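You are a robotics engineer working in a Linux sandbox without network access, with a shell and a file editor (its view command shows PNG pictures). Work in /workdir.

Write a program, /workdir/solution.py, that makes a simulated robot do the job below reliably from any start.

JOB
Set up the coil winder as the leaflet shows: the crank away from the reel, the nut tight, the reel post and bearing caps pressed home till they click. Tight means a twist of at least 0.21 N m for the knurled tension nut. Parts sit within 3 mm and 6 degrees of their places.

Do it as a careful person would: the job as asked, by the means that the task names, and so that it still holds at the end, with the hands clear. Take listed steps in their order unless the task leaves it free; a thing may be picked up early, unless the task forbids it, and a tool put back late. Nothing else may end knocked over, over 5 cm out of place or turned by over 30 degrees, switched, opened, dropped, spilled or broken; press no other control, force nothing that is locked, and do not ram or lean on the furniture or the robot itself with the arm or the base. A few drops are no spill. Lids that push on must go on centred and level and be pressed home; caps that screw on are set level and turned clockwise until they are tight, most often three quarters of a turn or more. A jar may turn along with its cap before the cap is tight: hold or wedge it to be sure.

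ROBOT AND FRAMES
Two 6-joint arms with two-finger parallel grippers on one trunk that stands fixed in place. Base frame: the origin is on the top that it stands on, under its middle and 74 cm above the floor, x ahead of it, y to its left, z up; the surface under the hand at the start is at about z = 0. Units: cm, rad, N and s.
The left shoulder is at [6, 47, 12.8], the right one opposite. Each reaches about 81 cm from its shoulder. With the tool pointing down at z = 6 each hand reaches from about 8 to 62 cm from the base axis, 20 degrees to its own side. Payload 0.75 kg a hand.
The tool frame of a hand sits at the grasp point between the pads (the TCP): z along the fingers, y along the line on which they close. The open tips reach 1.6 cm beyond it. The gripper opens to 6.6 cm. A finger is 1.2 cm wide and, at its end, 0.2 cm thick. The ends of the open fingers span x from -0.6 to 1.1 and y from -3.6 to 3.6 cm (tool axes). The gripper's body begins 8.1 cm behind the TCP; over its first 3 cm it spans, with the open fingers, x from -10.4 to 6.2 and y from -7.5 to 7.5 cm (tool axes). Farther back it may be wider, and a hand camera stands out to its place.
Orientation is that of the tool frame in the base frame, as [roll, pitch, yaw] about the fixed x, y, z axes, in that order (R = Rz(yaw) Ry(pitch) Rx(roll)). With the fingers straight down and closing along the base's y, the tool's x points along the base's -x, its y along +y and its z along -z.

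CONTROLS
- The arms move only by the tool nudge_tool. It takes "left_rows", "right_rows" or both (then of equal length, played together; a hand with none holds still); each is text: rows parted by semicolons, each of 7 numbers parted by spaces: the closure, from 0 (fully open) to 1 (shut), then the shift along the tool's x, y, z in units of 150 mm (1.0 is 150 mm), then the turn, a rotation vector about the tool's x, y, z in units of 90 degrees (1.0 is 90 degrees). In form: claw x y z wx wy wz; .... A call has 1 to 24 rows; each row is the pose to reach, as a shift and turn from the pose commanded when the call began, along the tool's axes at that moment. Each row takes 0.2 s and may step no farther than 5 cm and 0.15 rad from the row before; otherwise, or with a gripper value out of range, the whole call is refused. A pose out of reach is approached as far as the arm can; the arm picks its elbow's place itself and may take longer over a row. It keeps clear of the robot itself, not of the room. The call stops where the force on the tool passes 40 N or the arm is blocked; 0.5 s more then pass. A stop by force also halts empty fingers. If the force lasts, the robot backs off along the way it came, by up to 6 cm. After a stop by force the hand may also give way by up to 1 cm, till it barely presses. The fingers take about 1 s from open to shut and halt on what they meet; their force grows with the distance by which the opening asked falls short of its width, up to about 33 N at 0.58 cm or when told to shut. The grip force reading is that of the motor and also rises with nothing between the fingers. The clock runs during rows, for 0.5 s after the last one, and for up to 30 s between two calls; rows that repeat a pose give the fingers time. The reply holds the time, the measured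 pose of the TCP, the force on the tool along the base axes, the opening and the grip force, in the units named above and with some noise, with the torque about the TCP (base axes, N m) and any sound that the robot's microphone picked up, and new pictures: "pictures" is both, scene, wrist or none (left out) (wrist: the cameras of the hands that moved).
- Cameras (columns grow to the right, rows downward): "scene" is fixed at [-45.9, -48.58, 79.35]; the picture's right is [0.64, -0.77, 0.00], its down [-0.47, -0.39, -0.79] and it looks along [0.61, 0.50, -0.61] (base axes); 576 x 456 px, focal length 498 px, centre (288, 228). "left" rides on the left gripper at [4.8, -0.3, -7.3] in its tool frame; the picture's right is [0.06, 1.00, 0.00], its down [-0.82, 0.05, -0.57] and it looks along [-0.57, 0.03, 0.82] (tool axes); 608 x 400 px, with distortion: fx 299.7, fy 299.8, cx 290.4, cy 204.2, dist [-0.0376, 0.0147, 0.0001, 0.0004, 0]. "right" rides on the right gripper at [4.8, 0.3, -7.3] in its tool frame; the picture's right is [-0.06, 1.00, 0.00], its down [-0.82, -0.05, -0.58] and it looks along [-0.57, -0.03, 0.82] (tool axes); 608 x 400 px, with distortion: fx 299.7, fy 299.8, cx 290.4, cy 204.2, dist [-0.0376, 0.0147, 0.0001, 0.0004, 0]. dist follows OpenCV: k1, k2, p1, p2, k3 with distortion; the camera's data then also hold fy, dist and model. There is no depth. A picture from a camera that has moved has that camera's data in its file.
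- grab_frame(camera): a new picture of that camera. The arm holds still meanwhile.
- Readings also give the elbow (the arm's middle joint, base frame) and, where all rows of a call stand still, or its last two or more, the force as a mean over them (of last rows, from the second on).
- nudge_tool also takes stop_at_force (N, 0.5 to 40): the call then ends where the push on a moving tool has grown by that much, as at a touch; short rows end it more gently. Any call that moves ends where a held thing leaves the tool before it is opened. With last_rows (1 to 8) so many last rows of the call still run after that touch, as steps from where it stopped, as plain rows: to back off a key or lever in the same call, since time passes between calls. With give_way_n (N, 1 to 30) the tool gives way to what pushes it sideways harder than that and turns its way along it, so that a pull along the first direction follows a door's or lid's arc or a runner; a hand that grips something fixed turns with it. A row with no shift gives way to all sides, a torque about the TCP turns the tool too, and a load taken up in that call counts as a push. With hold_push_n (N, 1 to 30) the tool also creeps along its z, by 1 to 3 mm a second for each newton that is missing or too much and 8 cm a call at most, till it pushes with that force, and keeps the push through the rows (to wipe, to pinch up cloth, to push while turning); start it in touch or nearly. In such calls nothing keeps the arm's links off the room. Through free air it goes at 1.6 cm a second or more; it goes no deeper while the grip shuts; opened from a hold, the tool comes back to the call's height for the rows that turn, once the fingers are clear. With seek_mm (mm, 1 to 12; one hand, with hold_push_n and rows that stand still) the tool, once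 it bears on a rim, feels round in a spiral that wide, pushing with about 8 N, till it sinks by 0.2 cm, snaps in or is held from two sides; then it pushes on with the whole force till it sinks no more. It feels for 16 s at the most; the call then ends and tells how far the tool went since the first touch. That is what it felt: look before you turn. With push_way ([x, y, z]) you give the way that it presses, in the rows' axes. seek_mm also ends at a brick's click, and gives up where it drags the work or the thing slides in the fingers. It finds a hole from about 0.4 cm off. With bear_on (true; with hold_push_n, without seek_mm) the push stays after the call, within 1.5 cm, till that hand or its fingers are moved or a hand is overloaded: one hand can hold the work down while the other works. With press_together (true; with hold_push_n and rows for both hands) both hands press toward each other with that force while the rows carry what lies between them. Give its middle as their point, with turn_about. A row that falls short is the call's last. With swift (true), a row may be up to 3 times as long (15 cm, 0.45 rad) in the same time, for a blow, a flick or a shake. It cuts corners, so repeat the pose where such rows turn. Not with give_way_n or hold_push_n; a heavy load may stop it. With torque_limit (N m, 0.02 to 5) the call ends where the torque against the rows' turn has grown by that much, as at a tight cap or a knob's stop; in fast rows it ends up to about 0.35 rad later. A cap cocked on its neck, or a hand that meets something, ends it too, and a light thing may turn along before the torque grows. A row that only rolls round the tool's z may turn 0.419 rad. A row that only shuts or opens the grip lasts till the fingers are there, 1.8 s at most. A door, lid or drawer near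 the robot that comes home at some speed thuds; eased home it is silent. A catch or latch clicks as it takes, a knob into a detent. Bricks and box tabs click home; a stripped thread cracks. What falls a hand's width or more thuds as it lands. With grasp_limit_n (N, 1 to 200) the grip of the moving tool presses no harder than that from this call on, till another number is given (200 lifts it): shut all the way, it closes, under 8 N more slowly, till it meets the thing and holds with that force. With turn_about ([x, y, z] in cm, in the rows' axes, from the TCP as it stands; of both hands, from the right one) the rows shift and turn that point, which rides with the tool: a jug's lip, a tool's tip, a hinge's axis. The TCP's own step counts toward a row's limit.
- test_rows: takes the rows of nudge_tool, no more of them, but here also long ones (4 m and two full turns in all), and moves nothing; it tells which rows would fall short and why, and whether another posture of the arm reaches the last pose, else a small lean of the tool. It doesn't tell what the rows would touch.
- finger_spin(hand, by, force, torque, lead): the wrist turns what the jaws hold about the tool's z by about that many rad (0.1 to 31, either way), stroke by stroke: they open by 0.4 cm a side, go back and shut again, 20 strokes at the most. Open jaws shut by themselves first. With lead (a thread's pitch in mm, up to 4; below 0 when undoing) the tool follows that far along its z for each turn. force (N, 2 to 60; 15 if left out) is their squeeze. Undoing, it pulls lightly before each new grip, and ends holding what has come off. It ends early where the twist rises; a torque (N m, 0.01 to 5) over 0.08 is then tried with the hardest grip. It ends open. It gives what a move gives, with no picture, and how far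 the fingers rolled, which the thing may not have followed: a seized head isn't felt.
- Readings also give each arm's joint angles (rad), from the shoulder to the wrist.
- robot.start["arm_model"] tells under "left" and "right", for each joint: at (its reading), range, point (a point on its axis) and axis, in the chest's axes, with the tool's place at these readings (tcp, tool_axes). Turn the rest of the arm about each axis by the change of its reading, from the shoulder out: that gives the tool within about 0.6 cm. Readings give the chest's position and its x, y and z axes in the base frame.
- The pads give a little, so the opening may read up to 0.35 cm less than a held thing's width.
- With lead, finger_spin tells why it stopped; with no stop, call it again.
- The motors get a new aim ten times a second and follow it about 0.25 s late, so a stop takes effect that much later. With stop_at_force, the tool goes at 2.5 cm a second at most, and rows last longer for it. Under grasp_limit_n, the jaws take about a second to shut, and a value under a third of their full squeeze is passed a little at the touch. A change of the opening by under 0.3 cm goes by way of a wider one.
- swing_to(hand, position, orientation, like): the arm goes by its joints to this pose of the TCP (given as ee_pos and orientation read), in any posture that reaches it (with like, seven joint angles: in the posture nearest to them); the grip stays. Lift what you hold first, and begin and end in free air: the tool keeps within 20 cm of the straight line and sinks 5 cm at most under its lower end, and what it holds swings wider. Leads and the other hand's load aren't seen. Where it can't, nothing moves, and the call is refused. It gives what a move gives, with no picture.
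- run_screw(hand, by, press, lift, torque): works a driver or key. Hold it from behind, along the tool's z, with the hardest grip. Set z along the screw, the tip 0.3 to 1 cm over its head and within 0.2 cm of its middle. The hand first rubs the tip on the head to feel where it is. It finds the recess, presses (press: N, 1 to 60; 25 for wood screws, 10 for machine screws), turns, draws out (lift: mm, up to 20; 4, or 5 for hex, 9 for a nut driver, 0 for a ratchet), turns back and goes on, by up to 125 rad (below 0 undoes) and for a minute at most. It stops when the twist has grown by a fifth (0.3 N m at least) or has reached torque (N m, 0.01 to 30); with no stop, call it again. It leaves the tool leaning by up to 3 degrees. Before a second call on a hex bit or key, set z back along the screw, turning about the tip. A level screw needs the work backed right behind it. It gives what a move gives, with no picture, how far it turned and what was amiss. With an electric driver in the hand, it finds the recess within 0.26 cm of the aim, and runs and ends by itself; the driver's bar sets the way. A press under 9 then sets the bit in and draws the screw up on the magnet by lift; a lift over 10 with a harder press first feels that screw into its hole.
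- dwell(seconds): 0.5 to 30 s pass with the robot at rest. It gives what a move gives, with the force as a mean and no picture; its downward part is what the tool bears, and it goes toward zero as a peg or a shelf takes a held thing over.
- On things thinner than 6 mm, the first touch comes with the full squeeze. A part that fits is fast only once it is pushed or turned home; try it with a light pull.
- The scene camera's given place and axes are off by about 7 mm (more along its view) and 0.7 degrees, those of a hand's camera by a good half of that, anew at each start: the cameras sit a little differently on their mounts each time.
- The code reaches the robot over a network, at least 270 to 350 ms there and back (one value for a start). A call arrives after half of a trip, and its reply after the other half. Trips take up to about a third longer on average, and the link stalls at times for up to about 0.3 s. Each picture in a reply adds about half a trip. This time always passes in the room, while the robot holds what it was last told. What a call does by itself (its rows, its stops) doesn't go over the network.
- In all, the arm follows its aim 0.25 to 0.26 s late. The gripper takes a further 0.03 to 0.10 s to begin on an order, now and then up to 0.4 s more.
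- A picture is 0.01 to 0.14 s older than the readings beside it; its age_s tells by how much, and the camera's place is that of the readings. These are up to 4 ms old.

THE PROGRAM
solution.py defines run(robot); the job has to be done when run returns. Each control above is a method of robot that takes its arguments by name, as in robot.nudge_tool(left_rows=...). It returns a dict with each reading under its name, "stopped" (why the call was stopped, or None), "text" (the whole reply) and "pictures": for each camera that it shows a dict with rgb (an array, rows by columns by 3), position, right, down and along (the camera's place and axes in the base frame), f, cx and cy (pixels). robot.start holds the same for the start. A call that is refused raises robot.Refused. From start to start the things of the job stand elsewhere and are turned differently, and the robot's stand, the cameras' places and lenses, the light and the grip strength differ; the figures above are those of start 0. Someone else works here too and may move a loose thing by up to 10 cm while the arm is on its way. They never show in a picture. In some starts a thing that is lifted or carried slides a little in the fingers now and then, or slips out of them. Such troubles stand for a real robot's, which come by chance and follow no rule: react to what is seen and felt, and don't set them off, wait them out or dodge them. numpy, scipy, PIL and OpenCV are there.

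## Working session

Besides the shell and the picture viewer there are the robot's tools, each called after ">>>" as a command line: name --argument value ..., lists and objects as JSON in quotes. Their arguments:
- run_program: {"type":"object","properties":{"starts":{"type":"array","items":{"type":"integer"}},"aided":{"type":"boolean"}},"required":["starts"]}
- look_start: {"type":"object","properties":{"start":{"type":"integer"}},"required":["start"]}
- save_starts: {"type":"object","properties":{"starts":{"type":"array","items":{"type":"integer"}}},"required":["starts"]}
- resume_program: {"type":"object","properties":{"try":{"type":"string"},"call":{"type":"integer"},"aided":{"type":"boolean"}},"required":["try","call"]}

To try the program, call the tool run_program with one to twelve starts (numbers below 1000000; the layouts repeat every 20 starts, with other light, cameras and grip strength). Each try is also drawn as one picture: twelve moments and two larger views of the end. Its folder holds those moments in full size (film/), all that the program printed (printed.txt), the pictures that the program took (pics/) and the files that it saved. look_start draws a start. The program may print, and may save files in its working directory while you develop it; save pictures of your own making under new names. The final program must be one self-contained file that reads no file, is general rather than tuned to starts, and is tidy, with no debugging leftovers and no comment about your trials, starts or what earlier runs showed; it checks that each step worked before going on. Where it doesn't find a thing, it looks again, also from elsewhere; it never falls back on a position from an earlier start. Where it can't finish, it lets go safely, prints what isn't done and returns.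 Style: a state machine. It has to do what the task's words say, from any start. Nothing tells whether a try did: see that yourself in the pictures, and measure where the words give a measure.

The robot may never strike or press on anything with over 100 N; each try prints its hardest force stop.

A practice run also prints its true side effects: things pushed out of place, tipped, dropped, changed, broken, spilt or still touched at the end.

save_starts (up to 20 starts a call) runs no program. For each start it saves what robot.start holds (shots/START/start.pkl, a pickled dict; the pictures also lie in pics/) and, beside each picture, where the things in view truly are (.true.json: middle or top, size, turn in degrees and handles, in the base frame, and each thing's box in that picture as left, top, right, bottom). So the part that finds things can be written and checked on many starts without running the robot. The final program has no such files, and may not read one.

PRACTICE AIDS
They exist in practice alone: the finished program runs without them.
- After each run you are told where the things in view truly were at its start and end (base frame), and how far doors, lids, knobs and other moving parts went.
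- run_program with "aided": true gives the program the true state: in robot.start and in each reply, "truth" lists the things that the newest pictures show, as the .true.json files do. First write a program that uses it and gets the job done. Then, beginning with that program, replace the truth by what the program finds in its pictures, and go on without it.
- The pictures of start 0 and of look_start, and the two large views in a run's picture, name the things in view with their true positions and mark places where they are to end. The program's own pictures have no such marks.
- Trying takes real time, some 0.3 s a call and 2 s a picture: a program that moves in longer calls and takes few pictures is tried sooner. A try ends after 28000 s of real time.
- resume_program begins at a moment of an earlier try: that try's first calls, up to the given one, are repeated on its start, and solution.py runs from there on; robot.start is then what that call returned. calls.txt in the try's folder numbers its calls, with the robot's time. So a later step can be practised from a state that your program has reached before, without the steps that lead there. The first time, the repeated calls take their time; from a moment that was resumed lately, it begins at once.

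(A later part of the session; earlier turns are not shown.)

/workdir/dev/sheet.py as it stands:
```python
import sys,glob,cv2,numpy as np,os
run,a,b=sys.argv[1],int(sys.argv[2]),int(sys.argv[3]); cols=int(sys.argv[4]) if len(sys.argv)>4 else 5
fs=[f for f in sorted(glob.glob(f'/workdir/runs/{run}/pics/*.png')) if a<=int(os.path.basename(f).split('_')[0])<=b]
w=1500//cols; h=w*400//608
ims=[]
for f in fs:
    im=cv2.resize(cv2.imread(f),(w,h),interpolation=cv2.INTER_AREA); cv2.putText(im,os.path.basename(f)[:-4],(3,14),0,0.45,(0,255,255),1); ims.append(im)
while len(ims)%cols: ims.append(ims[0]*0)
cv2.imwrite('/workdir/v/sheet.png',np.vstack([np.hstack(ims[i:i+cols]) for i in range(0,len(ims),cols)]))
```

View /workdir/v/sheet.png

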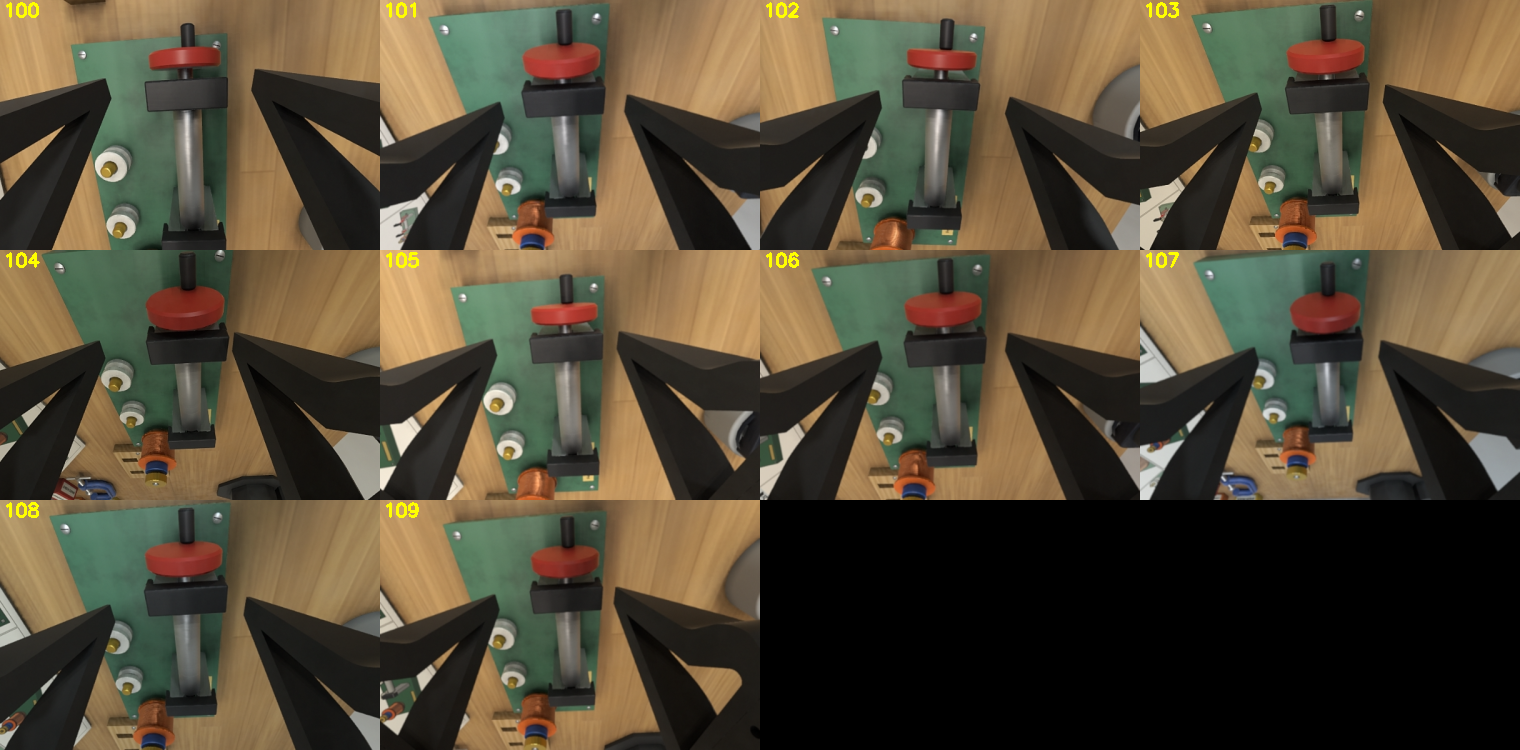

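>>> run_program --starts '[110,111,112,113,114,115,116,117,118,119]'

```text
start 110: the program ran to its end; ended at 965 s after 398 calls; force stops 7, the hardest at 58 N; side effects: none; picture: runs/031_start110/film.png
truly, at the start (base frame, cm): winder upright middle [22.0, 20.8, 2.0], turned -179.0 degrees; winder upright middle [13.4, 17.4, 3.9], turned 48.0 degrees; crank mandrel middle [33.1, -29.1, 3.0], turned -90.0 degrees; cork brake disc middle [12.6, -1.7, 0.4], turned -103.0 degrees; copper wire reel middle [25.1, 34.4, 2.0], turned 84.0 degrees; blue collar middle [9.1, 33.1, 0.6], turned 97.0 degrees; guide pin middle [3.8, 29.7, 2.3], turned -32.0 degrees; guide roller middle [24.3, -51.9, 1.0], turned -47.0 degrees; guide pin middle [6.9, -2.4, 2.3], turned -151.0 degrees; guide roller middle [36.9, -15.4, 1.0], turned 43.0 degrees; bearing cap middle [12.4, -13.3, 0.9], turned 59.0 degrees; bearing cap middle [41.5, -36.2, 0.9], turned 123.0 degrees; reel post middle [22.4, 43.8, 4.7], turned -25.0 degrees; knurled tension nut middle [38.4, 44.6, 0.7], turned 176.0 degrees; leaflet middle [52.9, -3.8, 13.3], turned -87.0 degrees; g clamp middle [52.5, 40.0, 1.3], turned 82.0 degrees
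truly, at the end (base frame, cm): winder upright middle [22.0, 20.8, 2.0], turned -179.0 degrees; winder upright middle [13.4, 17.4, 3.9], turned 48.0 degrees; crank mandrel middle [33.1, -29.1, 3.0], turned -90.0 degrees; cork brake disc middle [12.6, -1.7, 0.4], turned -103.0 degrees; copper wire reel middle [25.1, 34.4, 2.0], turned 84.0 degrees; blue collar middle [9.1, 33.1, 0.6], turned 97.0 degrees; guide pin middle [31.4, 1.6, 3.1], turned 92.0 degrees; guide roller middle [24.3, -51.9, 1.0], turned -47.0 degrees; guide pin middle [31.4, -5.4, 3.1], turned -77.0 degrees; guide roller middle [37.2, -16.7, 1.0], turned 20.0 degrees; bearing cap middle [12.4, -13.3, 0.9], turned 59.0 degrees; bearing cap middle [41.5, -36.2, 0.9], turned 123.0 degrees; reel post middle [22.4, 43.8, 4.7], turned -25.0 degrees; knurled tension nut middle [38.4, 44.6, 0.7], turned 176.0 degrees; g clamp middle [52.5, 40.0, 1.3], turned 82.0 degrees; adjustable spanner middle [54.5, -44.0, 0.8], turned -98.0 degrees
Setback in state pick: the right arm stopped: out of reach
Setback in state pick: the right arm stopped: stopped in row 1 (right hand): the force on the tool passed its limit at 45 N (the readings are from after the stop); the commanded pose is now the measured one
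Setback in state pick: the fingers did not get round the guide roller
Setback in state pick: the right arm stopped: stopped in row 1 (right hand): the force on the tool passed its limit at 58 N (the readings are from after the stop); the commanded pose is now the measured one
Setback in state pick: the fingers did not get round the guide roller
Setback in state pick: the right arm stopped: stopped in row 1 (right hand): the force on the tool passed its limit at 45 N (the readings are from after the stop); the commanded pose is now the measured one
Setback in state pick: the right arm stopped: stopped in row 1 (right hand): the force on the tool passed its limit at 53 N (the readings are from after the stop); the commanded pose is now the measured one
Setback in state pick: the right arm stopped: stopped in row 1 (right hand): the force on the tool passed its limit at 42 N (the readings are from after the stop); the commanded pose is now the measured one
Setback in state pick: the fingers did not get round the guide roller
Setback in state pick: the right arm stopped: stopped in row 1 (right hand): the force on the tool passed its limit at 47 N (the readings are from after the stop); the commanded pose is now the measured one
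Setback in state pick: the fingers did not get round the guide roller
Setback in state pick: the right arm stopped: stopped in row 1 (right hand): the force on the tool passed its limit at 41 N (the readings are from after the stop); the commanded pose is now the measured one
Setback in state pick: the fingers did not get round the guide roller
Setback in state pick: the fingers did not get round the guide roller
Not done: guide roller, guide roller, reel post, cork brake disc, copper wire reel, blue collar, knurled tension nut, winder upright, winder upright, crank mandrel, bearing cap, bearing cap

start 111: the program ran to its end; ended at 1204 s after 677 calls; force stops 0; side effects: none; picture: runs/031_start111/film.png
truly, at the start (base frame, cm): winder upright middle [41.1, 5.3, 3.9], turned 120.0 degrees; winder upright middle [11.6, -11.2, 3.9], turned 57.0 degrees; crank mandrel middle [33.1, -29.1, 3.0], turned -90.0 degrees; cork brake disc middle [39.6, -1.3, 0.4], turned -68.0 degrees; copper wire reel middle [37.8, 13.4, 2.0], turned 98.0 degrees; blue collar middle [23.0, 39.9, 0.6], turned 106.0 degrees; guide pin middle [30.5, 31.4, 2.3], turned 80.0 degrees; guide roller middle [37.1, -10.5, 1.0], turned -3.0 degrees; guide pin middle [36.1, 46.5, 2.3], turned -39.0 degrees; guide roller middle [38.7, -16.7, 1.0], turned -165.0 degrees; bearing cap middle [9.6, -30.6, 0.9], turned 0.0 degrees; bearing cap middle [22.8, -48.9, 0.9], turned -71.0 degrees; reel post middle [38.0, 38.0, 4.7], turned 72.0 degrees; knurled tension nut middle [17.0, 27.6, 0.7], turned 150.0 degrees; leaflet middle [56.0, -4.2, 13.3], turned -89.0 degrees; g clamp middle [52.5, 40.0, 1.3], turned 82.0 degrees
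truly, at the end (base frame, cm): winder upright middle [23.6, -12.4, 4.7], turned 90.0 degrees; winder upright middle [23.6, -1.0, 4.7], turned 90.0 degrees; crank mandrel middle [23.6, -8.3, 7.7], turned -90.0 degrees; copper wire reel middle [28.8, 8.6, 5.6], turned 59.0 degrees; blue collar middle [28.8, 8.6, 8.2], turned 18.0 degrees; guide pin middle [31.4, -5.4, 3.1], turned 103.0 degrees; guide roller middle [31.4, -5.5, 3.4], turned 150.0 degrees; guide pin middle [31.4, 1.6, 3.1], turned 39.0 degrees; guide roller middle [31.4, 1.6, 3.4], turned -154.0 degrees; bearing cap middle [23.6, -1.0, 8.7], turned 90.0 degrees; bearing cap middle [23.6, -12.4, 8.7], turned 90.0 degrees; reel post middle [28.8, 8.6, 5.6], turned -90.0 degrees; knurled tension nut middle [28.8, 8.6, 9.5], turned -170.0 degrees; g clamp middle [52.5, 40.0, 1.3], turned 82.0 degrees; adjustable spanner middle [54.5, -44.0, 0.8], turned -98.0 degrees; yellow bead pack middle [54.5, 56.5, 1.8], turned 5.0 degrees
The coil winder is set up.

start 112: the program ran to its end; ended at 1201 s after 677 calls; force stops 0; side effects: none; picture: runs/031_start112/film.png
truly, at the start (base frame, cm): winder upright middle [14.2, 11.8, 3.9], turned 50.0 degrees; winder upright middle [20.6, 42.5, 3.9], turned 178.0 degrees; crank mandrel middle [33.1, -19.1, 3.0], turned -90.0 degrees; cork brake disc middle [39.5, 18.8, 0.4], turned -69.0 degrees; copper wire reel middle [24.7, 28.3, 2.0], turned -162.0 degrees; blue collar middle [23.3, 35.8, 0.6], turned 95.0 degrees; guide pin middle [7.5, 31.1, 2.3], turned -145.0 degrees; guide roller middle [14.1, -3.0, 1.0], turned -134.0 degrees; guide pin middle [7.3, 13.1, 2.3], turned 153.0 degrees; guide roller middle [7.3, -24.5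, 1.0], turned 50.0 degrees; bearing cap middle [42.7, -20.1, 0.9], turned -168.0 degrees; bearing cap middle [9.0, -17.4, 0.9], turned -131.0 degrees; reel post middle [41.7, 49.0, 4.7], turned -169.0 degrees; knurled tension nut middle [50.0, 36.1, 0.7], turned 2.0 degrees; leaflet middle [54.3, 7.8, 13.3], turned -88.0 degrees; g clamp middle [52.5, 50.0, 1.3], turned 82.0 degrees
truly, at the end (base frame, cm): winder upright middle [23.6, 9.0, 4.7], turned 90.0 degrees; winder upright middle [23.6, -2.4, 4.7], turned -90.0 degrees; crank mandrel middle [23.6, 1.7, 7.7], turned -90.0 degrees; cork brake disc middle [28.8, 18.6, 3.2], turned 113.0 degrees; copper wire reel middle [28.8, 18.6, 5.6], turned -83.0 degrees; blue collar middle [28.8, 18.6, 8.2], turned 25.0 degrees; guide roller middle [31.5, 11.6, 3.4], turned -106.0 degrees; guide pin middle [31.4, 11.6, 3.1], turned -161.0 degrees; guide roller middle [31.5, 4.6, 3.4], turned -131.0 degrees; bearing cap middle [23.6, -2.4, 8.7], turned 90.0 degrees; bearing cap middle [23.6, 9.0, 8.7], turned 91.0 degrees; reel post middle [28.8, 18.6, 5.6], turned -89.0 degrees; knurled tension nut middle [28.8, 18.6, 9.5], turned -106.0 degrees; copper elbow middle [52.5, -50.0, 1.3], turned -50.0 degrees; g clamp middle [52.5, 50.0, 1.3], turned 82.0 degrees; adjustable spanner middle [54.5, -34.0, 0.8], turned -98.0 degrees
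The coil winder is set up.

start 113: the program ran to its end; ended at 1418 s after 720 calls; force stops 0; side effects: none; picture: runs/031_start113/film.png
truly, at the start (base frame, cm): winder upright middle [40.4, 8.7, 3.9], turned -96.0 degrees; winder upright middle [40.9, 14.7, 2.0], turned 10.0 degrees; crank mandrel middle [33.1, -24.1, 3.0], turned -90.0 degrees; cork brake disc middle [17.6, 30.1, 0.4], turned 74.0 degrees; copper wire reel middle [23.8, 39.7, 2.0], turned 102.0 degrees; blue collar middle [40.3, 44.6, 0.6], turned 86.0 degrees; guide pin middle [43.6, 30.3, 0.6], turned -86.0 degrees; guide roller middle [34.5, -38.8, 1.0], turned 165.0 degrees; guide pin middle [22.1, 18.6, 2.3], turned 50.0 degrees; guide roller middle [15.6, -12.9, 1.0], turned 158.0 degrees; bearing cap middle [21.9, -17.9, 0.9], turned 84.0 degrees; bearing cap middle [16.3, -28.8, 0.9], turned 158.0 degrees; reel post middle [16.3, 21.7, 4.7], turned 4.0 degrees; knurled tension nut middle [30.3, 49.0, 0.7], turned -92.0 degrees; copper elbow middle [52.5, -55.0, 1.3], turned -50.0 degrees; adjustable spanner middle [54.5, -39.0, 0.8], turned -98.0 degrees
truly, at the end (base frame, cm): winder upright middle [23.6, 4.0, 4.7], turned 90.0 degrees; winder upright middle [23.6, -7.4, 4.7], turned 90.0 degrees; crank mandrel middle [23.6, -3.2, 7.7], turned -90.0 degrees; copper wire reel middle [28.8, 13.6, 5.6], turned -19.0 degrees; blue collar middle [28.8, 13.6, 8.2], turned -48.0 degrees; guide roller middle [31.4, 6.6, 3.4], turned -32.0 degrees; guide roller middle [31.4, -0.4, 3.4], turned -46.0 degrees; bearing cap middle [23.6, -7.4, 8.7], turned 90.0 degrees; bearing cap middle [23.6, 4.0, 8.7], turned -90.0 degrees; knurled tension nut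 middle [28.8, 13.6, 9.5], turned 50.0 degrees; g clamp middle [52.5, 45.0, 1.3], turned 82.0 degrees; adjustable spanner middle [54.5, -39.0, 0.8], turned -98.0 degrees; copper elbow middle [52.5, -55.0, 1.3], turned -50.0 degrees; yellow bead pack middle [54.5, 61.5, 1.8], turned 5.0 degrees; red hook pack middle [62.2, 44.0, 1.8], turned -88.0 degrees; oil can middle [65.5, -47.0, 9.3], turned 70.0 degrees
The coil winder is set up.

start 114: the program ran to its end; ended at 1223 s after 684 calls; force stops 0; side effects: none; picture: runs/031_start114/film.png
truly, at the start (base frame, cm): winder upright middle [17.4, 22.2, 3.9], turned -4.0 degrees; winder upright middle [13.3, 14.6, 3.9], turned 11.0 degrees; crank mandrel middle [33.1, -29.1, 3.0], turned -90.0 degrees; cork brake disc middle [42.0, 0.9, 0.4], turned -145.0 degrees; copper wire reel middle [39.1, 38.7, 2.0], turned -105.0 degrees; blue collar middle [17.5, 28.3, 0.6], turned -159.0 degrees; guide pin middle [7.6, 9.3, 2.3], turned 113.0 degrees; guide roller middle [15.0, -35.7, 1.0], turned -162.0 degrees; guide pin middle [10.4, 20.3, 2.3], turned -9.0 degrees; guide roller middle [24.2, -33.6, 1.0], turned 172.0 degrees; bearing cap middle [33.3, -48.4, 0.9], turned -20.0 degrees; bearing cap middle [10.0, -10.4, 0.9], turned -71.0 degrees; reel post middle [23.0, 28.3, 4.7], turned 79.0 degrees; knurled tension nut middle [19.2, 45.5, 0.7], turned 40.0 degrees; leaflet middle [57.1, -4.6, 13.3], turned -90.0 degrees; g clamp middle [52.5, 40.0, 1.3], turned 82.0 degrees
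truly, at the end (base frame, cm): winder upright middle [23.6, -12.4, 4.7], turned 90.0 degrees; winder upright middle [23.6, -1.0, 4.7], turned 90.0 degrees; crank mandrel middle [23.6, -8.4, 7.7], turned -90.0 degrees; cork brake disc middle [28.8, 8.6, 3.2], turned -75.0 degrees; copper wire reel middle [28.8, 8.6, 5.6], turned 118.0 degrees; blue collar middle [28.8, 8.6, 8.2], turned 138.0 degrees; guide pin middle [31.4, -5.4, 3.1], turned -169.0 degrees; guide roller middle [31.4, -5.4, 3.4], turned -53.0 degrees; guide pin middle [31.4, 1.6, 3.1], turned 86.0 degrees; guide roller middle [31.4, 1.6, 3.4], turned 132.0 degrees; bearing cap middle [23.6, -1.0, 8.7], turned 90.0 degrees; bearing cap middle [23.6, -12.4, 8.7], turned 90.0 degrees; knurled tension nut middle [28.8, 8.6, 9.5], turned 53.0 degrees; g clamp middle [52.5, 40.0, 1.3], turned 82.0 degrees; adjustable spanner middle [54.5, -44.0, 0.8], turned -98.0 degrees; yellow bead pack middle [54.5, 56.5, 1.8], turned 5.0 degrees
The coil winder is set up.

start 115: the program ran to its end; ended at 1277 s after 704 calls; force stops 0; side effects: none; picture: runs/031_start115/film.png
truly, at the start (base frame, cm): winder upright middle [11.3, 3.3, 3.9], turned 157.0 degrees; winder upright middle [1.9, 34.1, 3.9], turned -75.0 degrees; crank mandrel middle [33.1, -29.1, 3.0], turned -90.0 degrees; cork brake disc middle [28.7, 35.8, 0.4], turned -83.0 degrees; copper wire reel middle [20.0, 24.2, 2.0], turned -81.0 degrees; blue collar middle [14.9, 9.8, 0.6], turned 88.0 degrees; guide pin middle [37.9, 12.4, 2.3], turned 9.0 degrees; guide roller middle [39.8, -16.1, 1.0], turned 173.0 degrees; guide pin middle [38.0, 36.7, 2.3], turned 68.0 degrees; bearing cap middle [4.8, -22.4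, 0.9], turned -133.0 degrees; bearing cap middle [15.4, -3.5, 0.9], turned -132.0 degrees; reel post middle [36.3, -9.9, 4.7], turned -46.0 degrees; knurled tension nut middle [22.3, 36.5, 0.7], turned 167.0 degrees; leaflet middle [54.7, -0.6, 13.3], turned -88.0 degrees; g clamp middle [52.5, 40.0, 1.3], turned 82.0 degrees; grey felt pack middle [62.0, 27.0, 1.8], turned -93.0 degrees
truly, at the end (base frame, cm): winder upright middle [23.6, -1.0, 4.7], turned 90.0 degrees; winder upright middle [23.6, -12.4, 4.7], turned 90.0 degrees; crank mandrel middle [23.6, -8.2, 7.7], turned -90.0 degrees; cork brake disc middle [28.8, 8.6, 3.2], turned 173.0 degrees; copper wire reel middle [28.8, 8.6, 5.6], turned -156.0 degrees; blue collar middle [28.8, 8.6, 8.2], turned 69.0 degrees; guide pin middle [31.4, -5.4, 3.1], turned -171.0 degrees; guide roller middle [31.4, -5.4, 3.4], turned -126.0 degrees; guide pin middle [31.4, 1.6, 3.1], turned -56.0 degrees; guide roller middle [31.4, 1.6, 3.4], turned 162.0 degrees; bearing cap middle [23.6, -1.0, 8.7], turned -90.0 degrees; bearing cap middle [23.6, -12.4, 8.7], turned 90.0 degrees; reel post middle [28.8, 8.6, 5.6], turned 0.0 degrees; knurled tension nut middle [28.8, 8.6, 9.5], turned 30.0 degrees; g clamp middle [52.5, 40.0, 1.3], turned 82.0 degrees; adjustable spanner middle [54.5, -44.0, 0.8], turned -98.0 degrees
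The coil winder is set up.

start 116: the program ran to its end; ended at 1215 s after 664 calls; force stops 0; side effects: none; picture: runs/031_start116/film.png
truly, at the start (base frame, cm): winder upright middle [13.3, 19.9, 3.9], turned 60.0 degrees; winder upright middle [42.6, 37.7, 3.9], turned -136.0 degrees; crank mandrel middle [33.1, -29.1, 3.0], turned -90.0 degrees; cork brake disc middle [21.9, 16.9, 0.4], turned 2.0 degrees; copper wire reel middle [17.6, 30.5, 2.0], turned -71.0 degrees; blue collar middle [27.6, 43.4, 0.6], turned -13.0 degrees; guide pin middle [20.4, 47.6, 2.3], turned 96.0 degrees; guide roller middle [21.8, -40.2, 1.0], turned 128.0 degrees; guide pin middle [36.6, -12.3, 2.3], turned -82.0 degrees; guide roller middle [43.8, -36.0, 1.0], turned 23.0 degrees; bearing cap middle [7.2, -26.0, 0.9], turned -35.0 degrees; bearing cap middle [39.3, -6.2, 0.9], turned -81.0 degrees; reel post middle [20.0, 38.2, 4.7], turned -179.0 degrees; knurled tension nut middle [38.5, -0.4, 0.7], turned 8.0 degrees; adjustable spanner middle [54.5, -44.0, 0.8], turned -98.0 degrees; copper elbow middle [52.5, -60.0, 1.3], turned -50.0 degrees
truly, at the end (base frame, cm): winder upright middle [23.6, -12.4, 4.7], turned -90.0 degrees; winder upright middle [23.6, -1.0, 4.7], turned -90.0 degrees; crank mandrel middle [23.6, -8.3, 7.7], turned -90.0 degrees; cork brake disc middle [28.8, 8.6, 3.2], turned -79.0 degrees; copper wire reel middle [28.8, 8.6, 5.6], turned -161.0 degrees; blue collar middle [28.8, 8.6, 8.2], turned -156.0 degrees; guide pin middle [31.4, 1.6, 3.1], turned 146.0 degrees; guide roller middle [31.4, -5.4, 3.4], turned -66.0 degrees; guide pin middle [31.4, -5.4, 3.1], turned 67.0 degrees; guide roller middle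 [31.4, 1.6, 3.4], turned -94.0 degrees; bearing cap middle [23.6, -1.0, 8.7], turned -90.0 degrees; bearing cap middle [23.6, -12.4, 8.7], turned -90.0 degrees; knurled tension nut middle [28.8, 8.6, 9.5], turned 31.0 degrees; g clamp middle [52.5, 40.0, 1.3], turned 82.0 degrees; adjustable spanner middle [54.5, -44.0, 0.8], turned -98.0 degrees; copper elbow middle [52.5, -60.0, 1.3], turned -50.0 degrees
The coil winder is set up.

start 117: the program ran to its end; ended at 1354 s after 709 calls; force stops 0; side effects: none; picture: runs/031_start117/film.png
truly, at the start (base frame, cm): winder upright middle [38.4, -0.9, 3.9], turned -89.0 degrees; winder upright middle [13.4, 17.7, 3.9], turned 157.0 degrees; crank mandrel middle [33.1, -29.1, 3.0], turned -90.0 degrees; cork brake disc middle [8.7, -2.9, 0.4], turned -15.0 degrees; copper wire reel middle [23.5, 31.2, 2.0], turned 84.0 degrees; blue collar middle [33.2, 40.7, 0.6], turned -141.0 degrees; guide pin middle [14.5, 27.7, 2.3], turned -115.0 degrees; guide roller middle [36.5, -14.3, 1.0], turned 155.0 degrees; guide pin middle [45.0, 24.2, 2.3], turned -129.0 degrees; guide roller middle [10.6, -22.6, 1.0], turned 19.0 degrees; bearing cap middle [24.1, -35.8, 0.9], turned 127.0 degrees; bearing cap middle [33.0, -46.3, 0.9], turned -9.0 degrees; reel post middle [41.6, -3.5, 1.1], turned 67.0 degrees; knurled tension nut middle [39.5, 9.8, 0.7], turned 66.0 degrees; leaflet middle [56.8, -5.2, 13.3], turned -84.0 degrees; adjustable spanner middle [54.5, -44.0, 0.8], turned -98.0 degrees
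truly, at the end (base frame, cm): winder upright middle [23.6, -1.0, 4.7], turned -90.0 degrees; winder upright middle [23.6, -12.4, 4.7], turned 90.0 degrees; crank mandrel middle [23.6, -8.2, 7.7], turned -90.0 degrees; cork brake disc middle [28.8, 8.6, 3.2], turned 152.0 degrees; copper wire reel middle [28.8, 8.6, 5.6], turned -20.0 degrees; blue collar middle [28.8, 8.6, 8.2], turned 83.0 degrees; guide pin middle [31.4, 1.6, 3.1], turned 159.0 degrees; guide roller middle [31.4, -5.3, 3.4], turned -59.0 degrees; guide pin middle [31.4, -5.4, 3.1], turned -179.0 degrees; guide roller middle [31.4, 1.6, 3.4], turned -89.0 degrees; bearing cap middle [23.6, -12.4, 8.7], turned 90.0 degrees; bearing cap middle [23.6, -1.0, 8.7], turned 90.0 degrees; knurled tension nut middle [28.8, 8.6, 9.5], turned -59.0 degrees; g clamp middle [52.5, 40.0, 1.3], turned 82.0 degrees; adjustable spanner middle [54.5, -44.0, 0.8], turned -98.0 degrees; yellow bead pack middle [54.5, 56.5, 1.8], turned 5.0 degrees
The coil winder is set up.

start 118: the program ran to its end; ended at 1184 s after 675 calls; force stops 0; side effects: none; picture: runs/031_start118/film.png
truly, at the start (base frame, cm): winder upright middle [17.4, 16.5, 3.9], turned 126.0 degrees; winder upright middle [13.1, -1.4, 3.9], turned 161.0 degrees; crank mandrel middle [33.1, -29.1, 3.0], turned -90.0 degrees; cork brake disc middle [4.3, 14.6, 0.4], turned -166.0 degrees; copper wire reel middle [38.2, 12.0, 2.0], turned -31.0 degrees; blue collar middle [7.4, 22.9, 0.6], turned -51.0 degrees; guide pin middle [29.2, 35.2, 2.3], turned -71.0 degrees; guide roller middle [26.3, -32.2, 1.0], turned 112.0 degrees; guide pin middle [43.2, 30.3, 2.3], turned -1.0 degrees; guide roller middle [42.4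, -45.4, 1.0], turned -78.0 degrees; bearing cap middle [12.7, -10.0, 0.9], turned 13.0 degrees; bearing cap middle [23.8, -44.1, 0.9], turned 158.0 degrees; reel post middle [39.8, 40.3, 4.7], turned 119.0 degrees; knurled tension nut middle [44.0, 23.4, 0.7], turned 88.0 degrees; copper elbow middle [52.5, -60.0, 1.3], turned -50.0 degrees; g clamp middle [52.5, 40.0, 1.3], turned 82.0 degrees
truly, at the end (base frame, cm): winder upright middle [23.6, -1.0, 4.7], turned -90.0 degrees; crank mandrel middle [23.6, -8.3, 7.7], turned -90.0 degrees; copper wire reel middle [28.8, 8.6, 5.6], turned -48.0 degrees; blue collar middle [28.8, 8.6, 8.2], turned -116.0 degrees; guide pin middle [31.4, 1.6, 3.1], turned -1.0 degrees; guide roller middle [31.4, -5.3, 3.4], turned -85.0 degrees; guide pin middle [31.4, -5.4, 3.1], turned 101.0 degrees; guide roller middle [31.5, 1.6, 3.4], turned -105.0 degrees; bearing cap middle [23.6, -1.0, 8.7], turned 90.0 degrees; bearing cap middle [23.6, -12.4, 8.7], turned -90.0 degrees; knurled tension nut middle [28.8, 8.6, 9.5], turned 106.0 degrees; g clamp middle [52.5, 40.0, 1.3], turned 82.0 degrees; adjustable spanner middle [54.5, -44.0, 0.8], turned -98.0 degrees; yellow bead pack middle [54.5, 56.5, 1.8], turned 5.0 degrees; copper elbow middle [52.5, -60.0, 1.3], turned -50.0 degrees; red hook pack middle [62.2, 39.0, 1.8], turned -88.0 degrees
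The coil winder is set up.

start 119: the program ran to its end; ended at 1244 s after 655 calls; force stops 0; side effects: none; picture: runs/031_start119/film.png
truly, at the start (base frame, cm): winder upright middle [5.4, 16.0, 3.9], turned -67.0 degrees; winder upright middle [34.3, -5.0, 3.9], turned -104.0 degrees; crank mandrel middle [28.1, -29.1, 3.0], turned -90.0 degrees; cork brake disc middle [7.7, -7.3, 0.4], turned 21.0 degrees; copper wire reel middle [24.1, 39.1, 2.0], turned -14.0 degrees; blue collar middle [13.5, 34.8, 0.6], turned 54.0 degrees; guide pin middle [11.0, 16.7, 2.3], turned 110.0 degrees; guide roller middle [10.0, -14.0, 1.0], turned 51.0 degrees; guide pin middle [46.2, 25.7, 2.3], turned -143.0 degrees; guide roller middle [2.4, -20.2, 1.0], turned 22.0 degrees; bearing cap middle [8.5, 5.1, 0.9], turned 56.0 degrees; bearing cap middle [33.2, -11.9, 0.9], turned -57.0 degrees; reel post middle [33.7, 8.8, 4.7], turned 160.0 degrees; knurled tension nut middle [2.2, 25.7, 0.7], turned 106.0 degrees; leaflet middle [48.6, -0.3, 13.3], turned -89.0 degrees; g clamp middle [47.5, 40.0, 1.3], turned 82.0 degrees
truly, at the end (base frame, cm): winder upright middle [18.6, -1.0, 4.7], turned 90.0 degrees; winder upright middle [18.6, -12.4, 4.7], turned 90.0 degrees; crank mandrel middle [18.6, -8.3, 7.7], turned -90.0 degrees; copper wire reel middle [23.8, 8.6, 5.6], turned -143.0 degrees; blue collar middle [23.8, 8.6, 8.2], turned 156.0 degrees; guide pin middle [26.4, 1.6, 3.1], turned -42.0 degrees; guide roller middle [26.4, -5.4, 3.4], turned 5.0 degrees; guide pin middle [26.4, -5.4, 3.1], turned -93.0 degrees; guide roller middle [26.4, 1.6, 3.4], turned 103.0 degrees; bearing cap middle [18.6, -1.0, 8.7], turned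 90.0 degrees; bearing cap middle [18.6, -12.4, 8.7], turned 90.0 degrees; knurled tension nut middle [23.8, 8.6, 9.5], turned 39.0 degrees; g clamp middle [47.5, 40.0, 1.3], turned 82.0 degrees; adjustable spanner middle [49.5, -44.0, 0.8], turned -98.0 degrees; copper elbow middle [47.5, -60.0, 1.3], turned -50.0 degrees; red hook pack middle [57.2, 39.0, 1.8], turned -88.0 degrees
The coil winder is set up.
```

View /workdir/runs/031_start110/film.png

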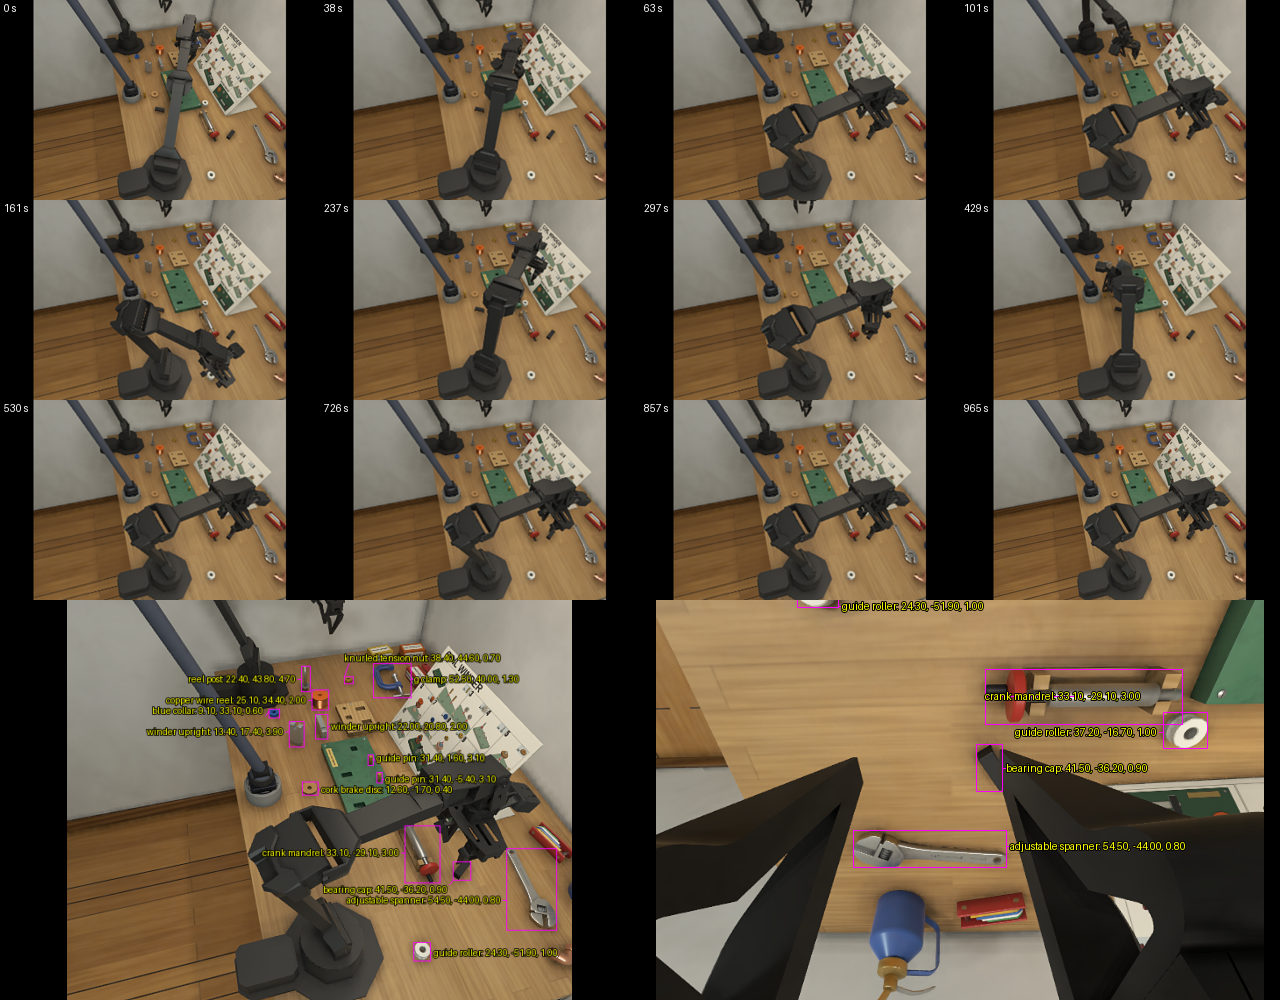

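```bash
cd /workdir && ls runs/031_start110/pics | grep png | sort -n | sed 's/_right.png/r/; s/_left.png/l/' | tail -n +44 | tr '\n' ' '; ./py dev/sheet.py 031_start110 135 230 5; sed -n 135,200p runs/031_start110/calls.txt | tr '\n' ';'
```

```text
067r 068r 070r 073l 074l 075l 081l 083l 084l 087l 088l 089l 092r 093r 094r 095r 096r 098r 099r 100r 101r 102r 104r 105r 106l 107l 108l 110l 111l 112l 113l 114l 115l 117l 118l 119l 124l 125l 127l 134l 141l 146l 171l 175r 182r 186r 188r 189r 200l 208l 212l 233l 240r 254r 261r 269r 270r 272r 273r 279r 287r 294r 301r 310r 311r 312r 313r 320r 327r 334r 342r 349r 356r 362r 369r 371r 372r 373r 374r 381r 392r 400r 403r 404r 405r 406r 413r 423r 430r 434r 435r 436r 437r 439r 447r 135 370.6 s nudge_tool;136 372.1 s nudge_tool;137 373.7 s nudge_tool;138 375.1 s nudge_tool;139 381.7 s nudge_tool;140 387.5 s nudge_tool;141 389.7 s nudge_tool;142 391.8 s nudge_tool;143 393.3 s nudge_tool;144 394.3 s nudge_tool;145 395.3 s nudge_tool;146 396.4 s nudge_tool;147 397.4 s nudge_tool;148 398.4 s nudge_tool;149 400.2 s nudge_tool;150 406.1 s nudge_tool;151 411.3 s nudge_tool;152 417.1 s nudge_tool;153 419.0 s nudge_tool;154 424.8 s nudge_tool;155 426.9 s nudge_tool;156 429.1 s nudge_tool;157 430.1 s nudge_tool;158 431.2 s nudge_tool;159 433.0 s nudge_tool;160 438.6 s nudge_tool;161 439.7 s nudge_tool;162 440.7 s swing_to;163 449.1 s nudge_tool;164 451.2 s nudge_tool;165 453.2 s nudge_tool;166 455.2 s nudge_tool;167 456.2 s nudge_tool;168 457.5 s nudge_tool;169 458.5 s nudge_tool;170 459.5 s nudge_tool;171 460.5 s nudge_tool;172 462.1 s nudge_tool;173 463.6 s nudge_tool;174 465.4 s nudge_tool;175 470.6 s nudge_tool;176 471.9 s nudge_tool;177 472.9 s nudge_tool;178 473.9 s nudge_tool;179 474.9 s nudge_tool;180 475.9 s nudge_tool;181 477.0 s nudge_tool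;182 478.0 s nudge_tool;183 479.0 s nudge_tool;184 480.0 s nudge_tool;185 481.1 s nudge_tool;186 482.1 s nudge_tool;187 483.1 s nudge_tool;188 484.1 s nudge_tool;189 485.2 s nudge_tool;190 486.2 s nudge_tool;191 487.6 s nudge_tool;192 489.0 s nudge_tool;193 490.7 s nudge_tool;194 492.3 s nudge_tool;195 494.6 s nudge_tool;196 503.4 s nudge_tool;197 505.0 s nudge_tool;198 505.4 s test_rows;199 506.8 s nudge_tool;200 507.1 s test_rows;
```

View /workdir/v/sheet.png

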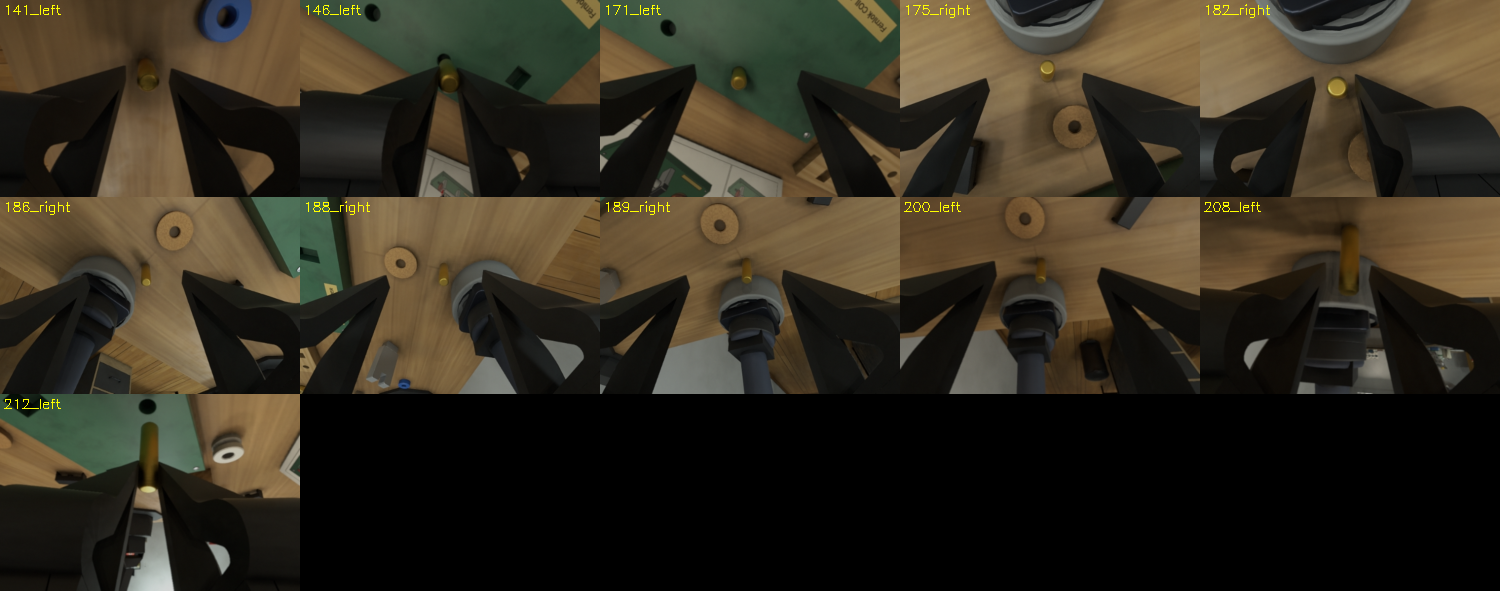

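```bash
cd /workdir && ./py dev/sheet.py 031_start110 235 400 5
```

```text
(no output)
```

View /workdir/v/sheet.png

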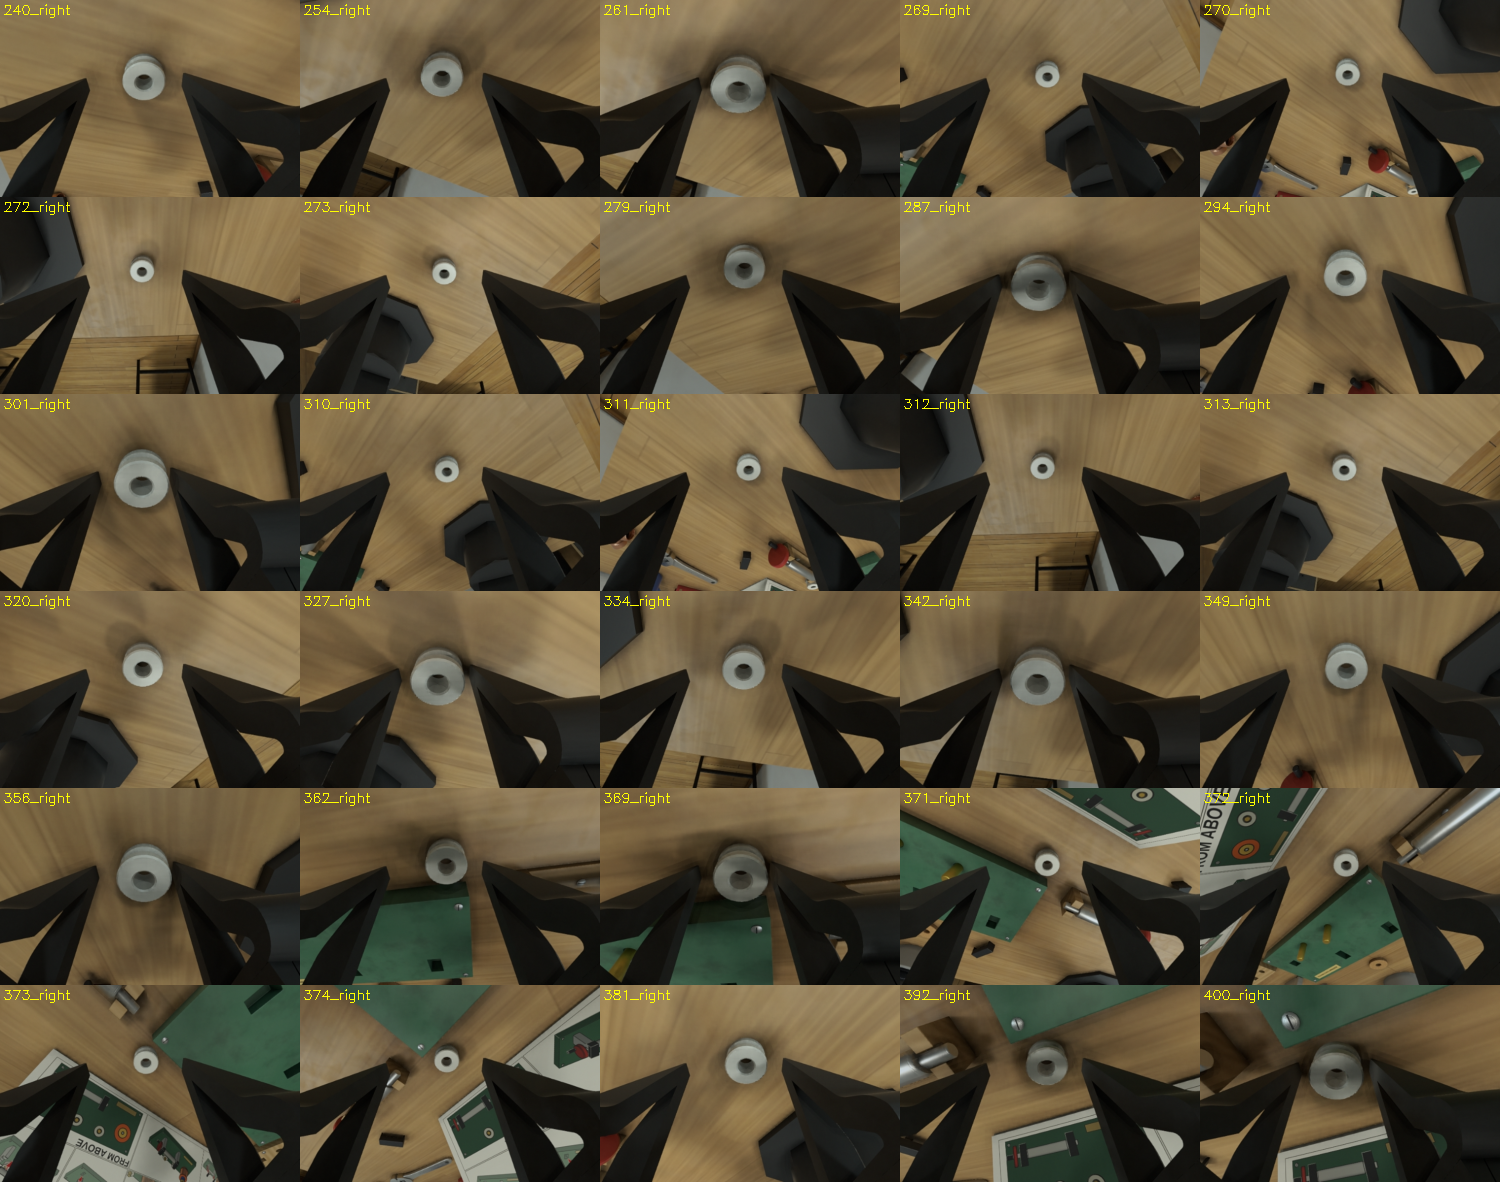

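>>> save_starts --starts '[100,101,102,103,104,105,106,107,108,109,110,111,112,113,114,115,116,117,118,119]'

```text
shots/100: start.pkl, pics/000_scene.true.json, pics/000_right.true.json, pics/000_left.true.json
shots/101: start.pkl, pics/000_scene.true.json, pics/000_right.true.json, pics/000_left.true.json
shots/102: start.pkl, pics/000_scene.true.json, pics/000_right.true.json, pics/000_left.true.json
shots/103: start.pkl, pics/000_scene.true.json, pics/000_right.true.json, pics/000_left.true.json
shots/104: start.pkl, pics/000_scene.true.json, pics/000_right.true.json, pics/000_left.true.json
shots/105: start.pkl, pics/000_scene.true.json, pics/000_right.true.json, pics/000_left.true.json
shots/106: start.pkl, pics/000_scene.true.json, pics/000_right.true.json, pics/000_left.true.json
shots/107: start.pkl, pics/000_scene.true.json, pics/000_right.true.json, pics/000_left.true.json
shots/108: start.pkl, pics/000_scene.true.json, pics/000_right.true.json, pics/000_left.true.json
shots/109: start.pkl, pics/000_scene.true.json, pics/000_right.true.json, pics/000_left.true.json
shots/110: start.pkl, pics/000_scene.true.json, pics/000_right.true.json, pics/000_left.true.json
shots/111: start.pkl, pics/000_scene.true.json, pics/000_right.true.json, pics/000_left.true.json
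shots/112: start.pkl, pics/000_scene.true.json, pics/000_right.true.json, pics/000_left.true.json
shots/113: start.pkl, pics/000_scene.true.json, pics/000_right.true.json, pics/000_left.true.json
shots/114: start.pkl, pics/000_scene.true.json, pics/000_right.true.json, pics/000_left.true.json
shots/115: start.pkl, pics/000_scene.true.json, pics/000_right.true.json, pics/000_left.true.json
shots/116: start.pkl, pics/000_scene.true.json, pics/000_right.true.json, pics/000_left.true.json
shots/117: start.pkl, pics/000_scene.true.json, pics/000_right.true.json, pics/000_left.true.json
shots/118: start.pkl, pics/000_scene.true.json, pics/000_right.true.json, pics/000_left.true.json
shots/119: start.pkl, pics/000_scene.true.json, pics/000_right.true.json, pics/000_left.true.json
```

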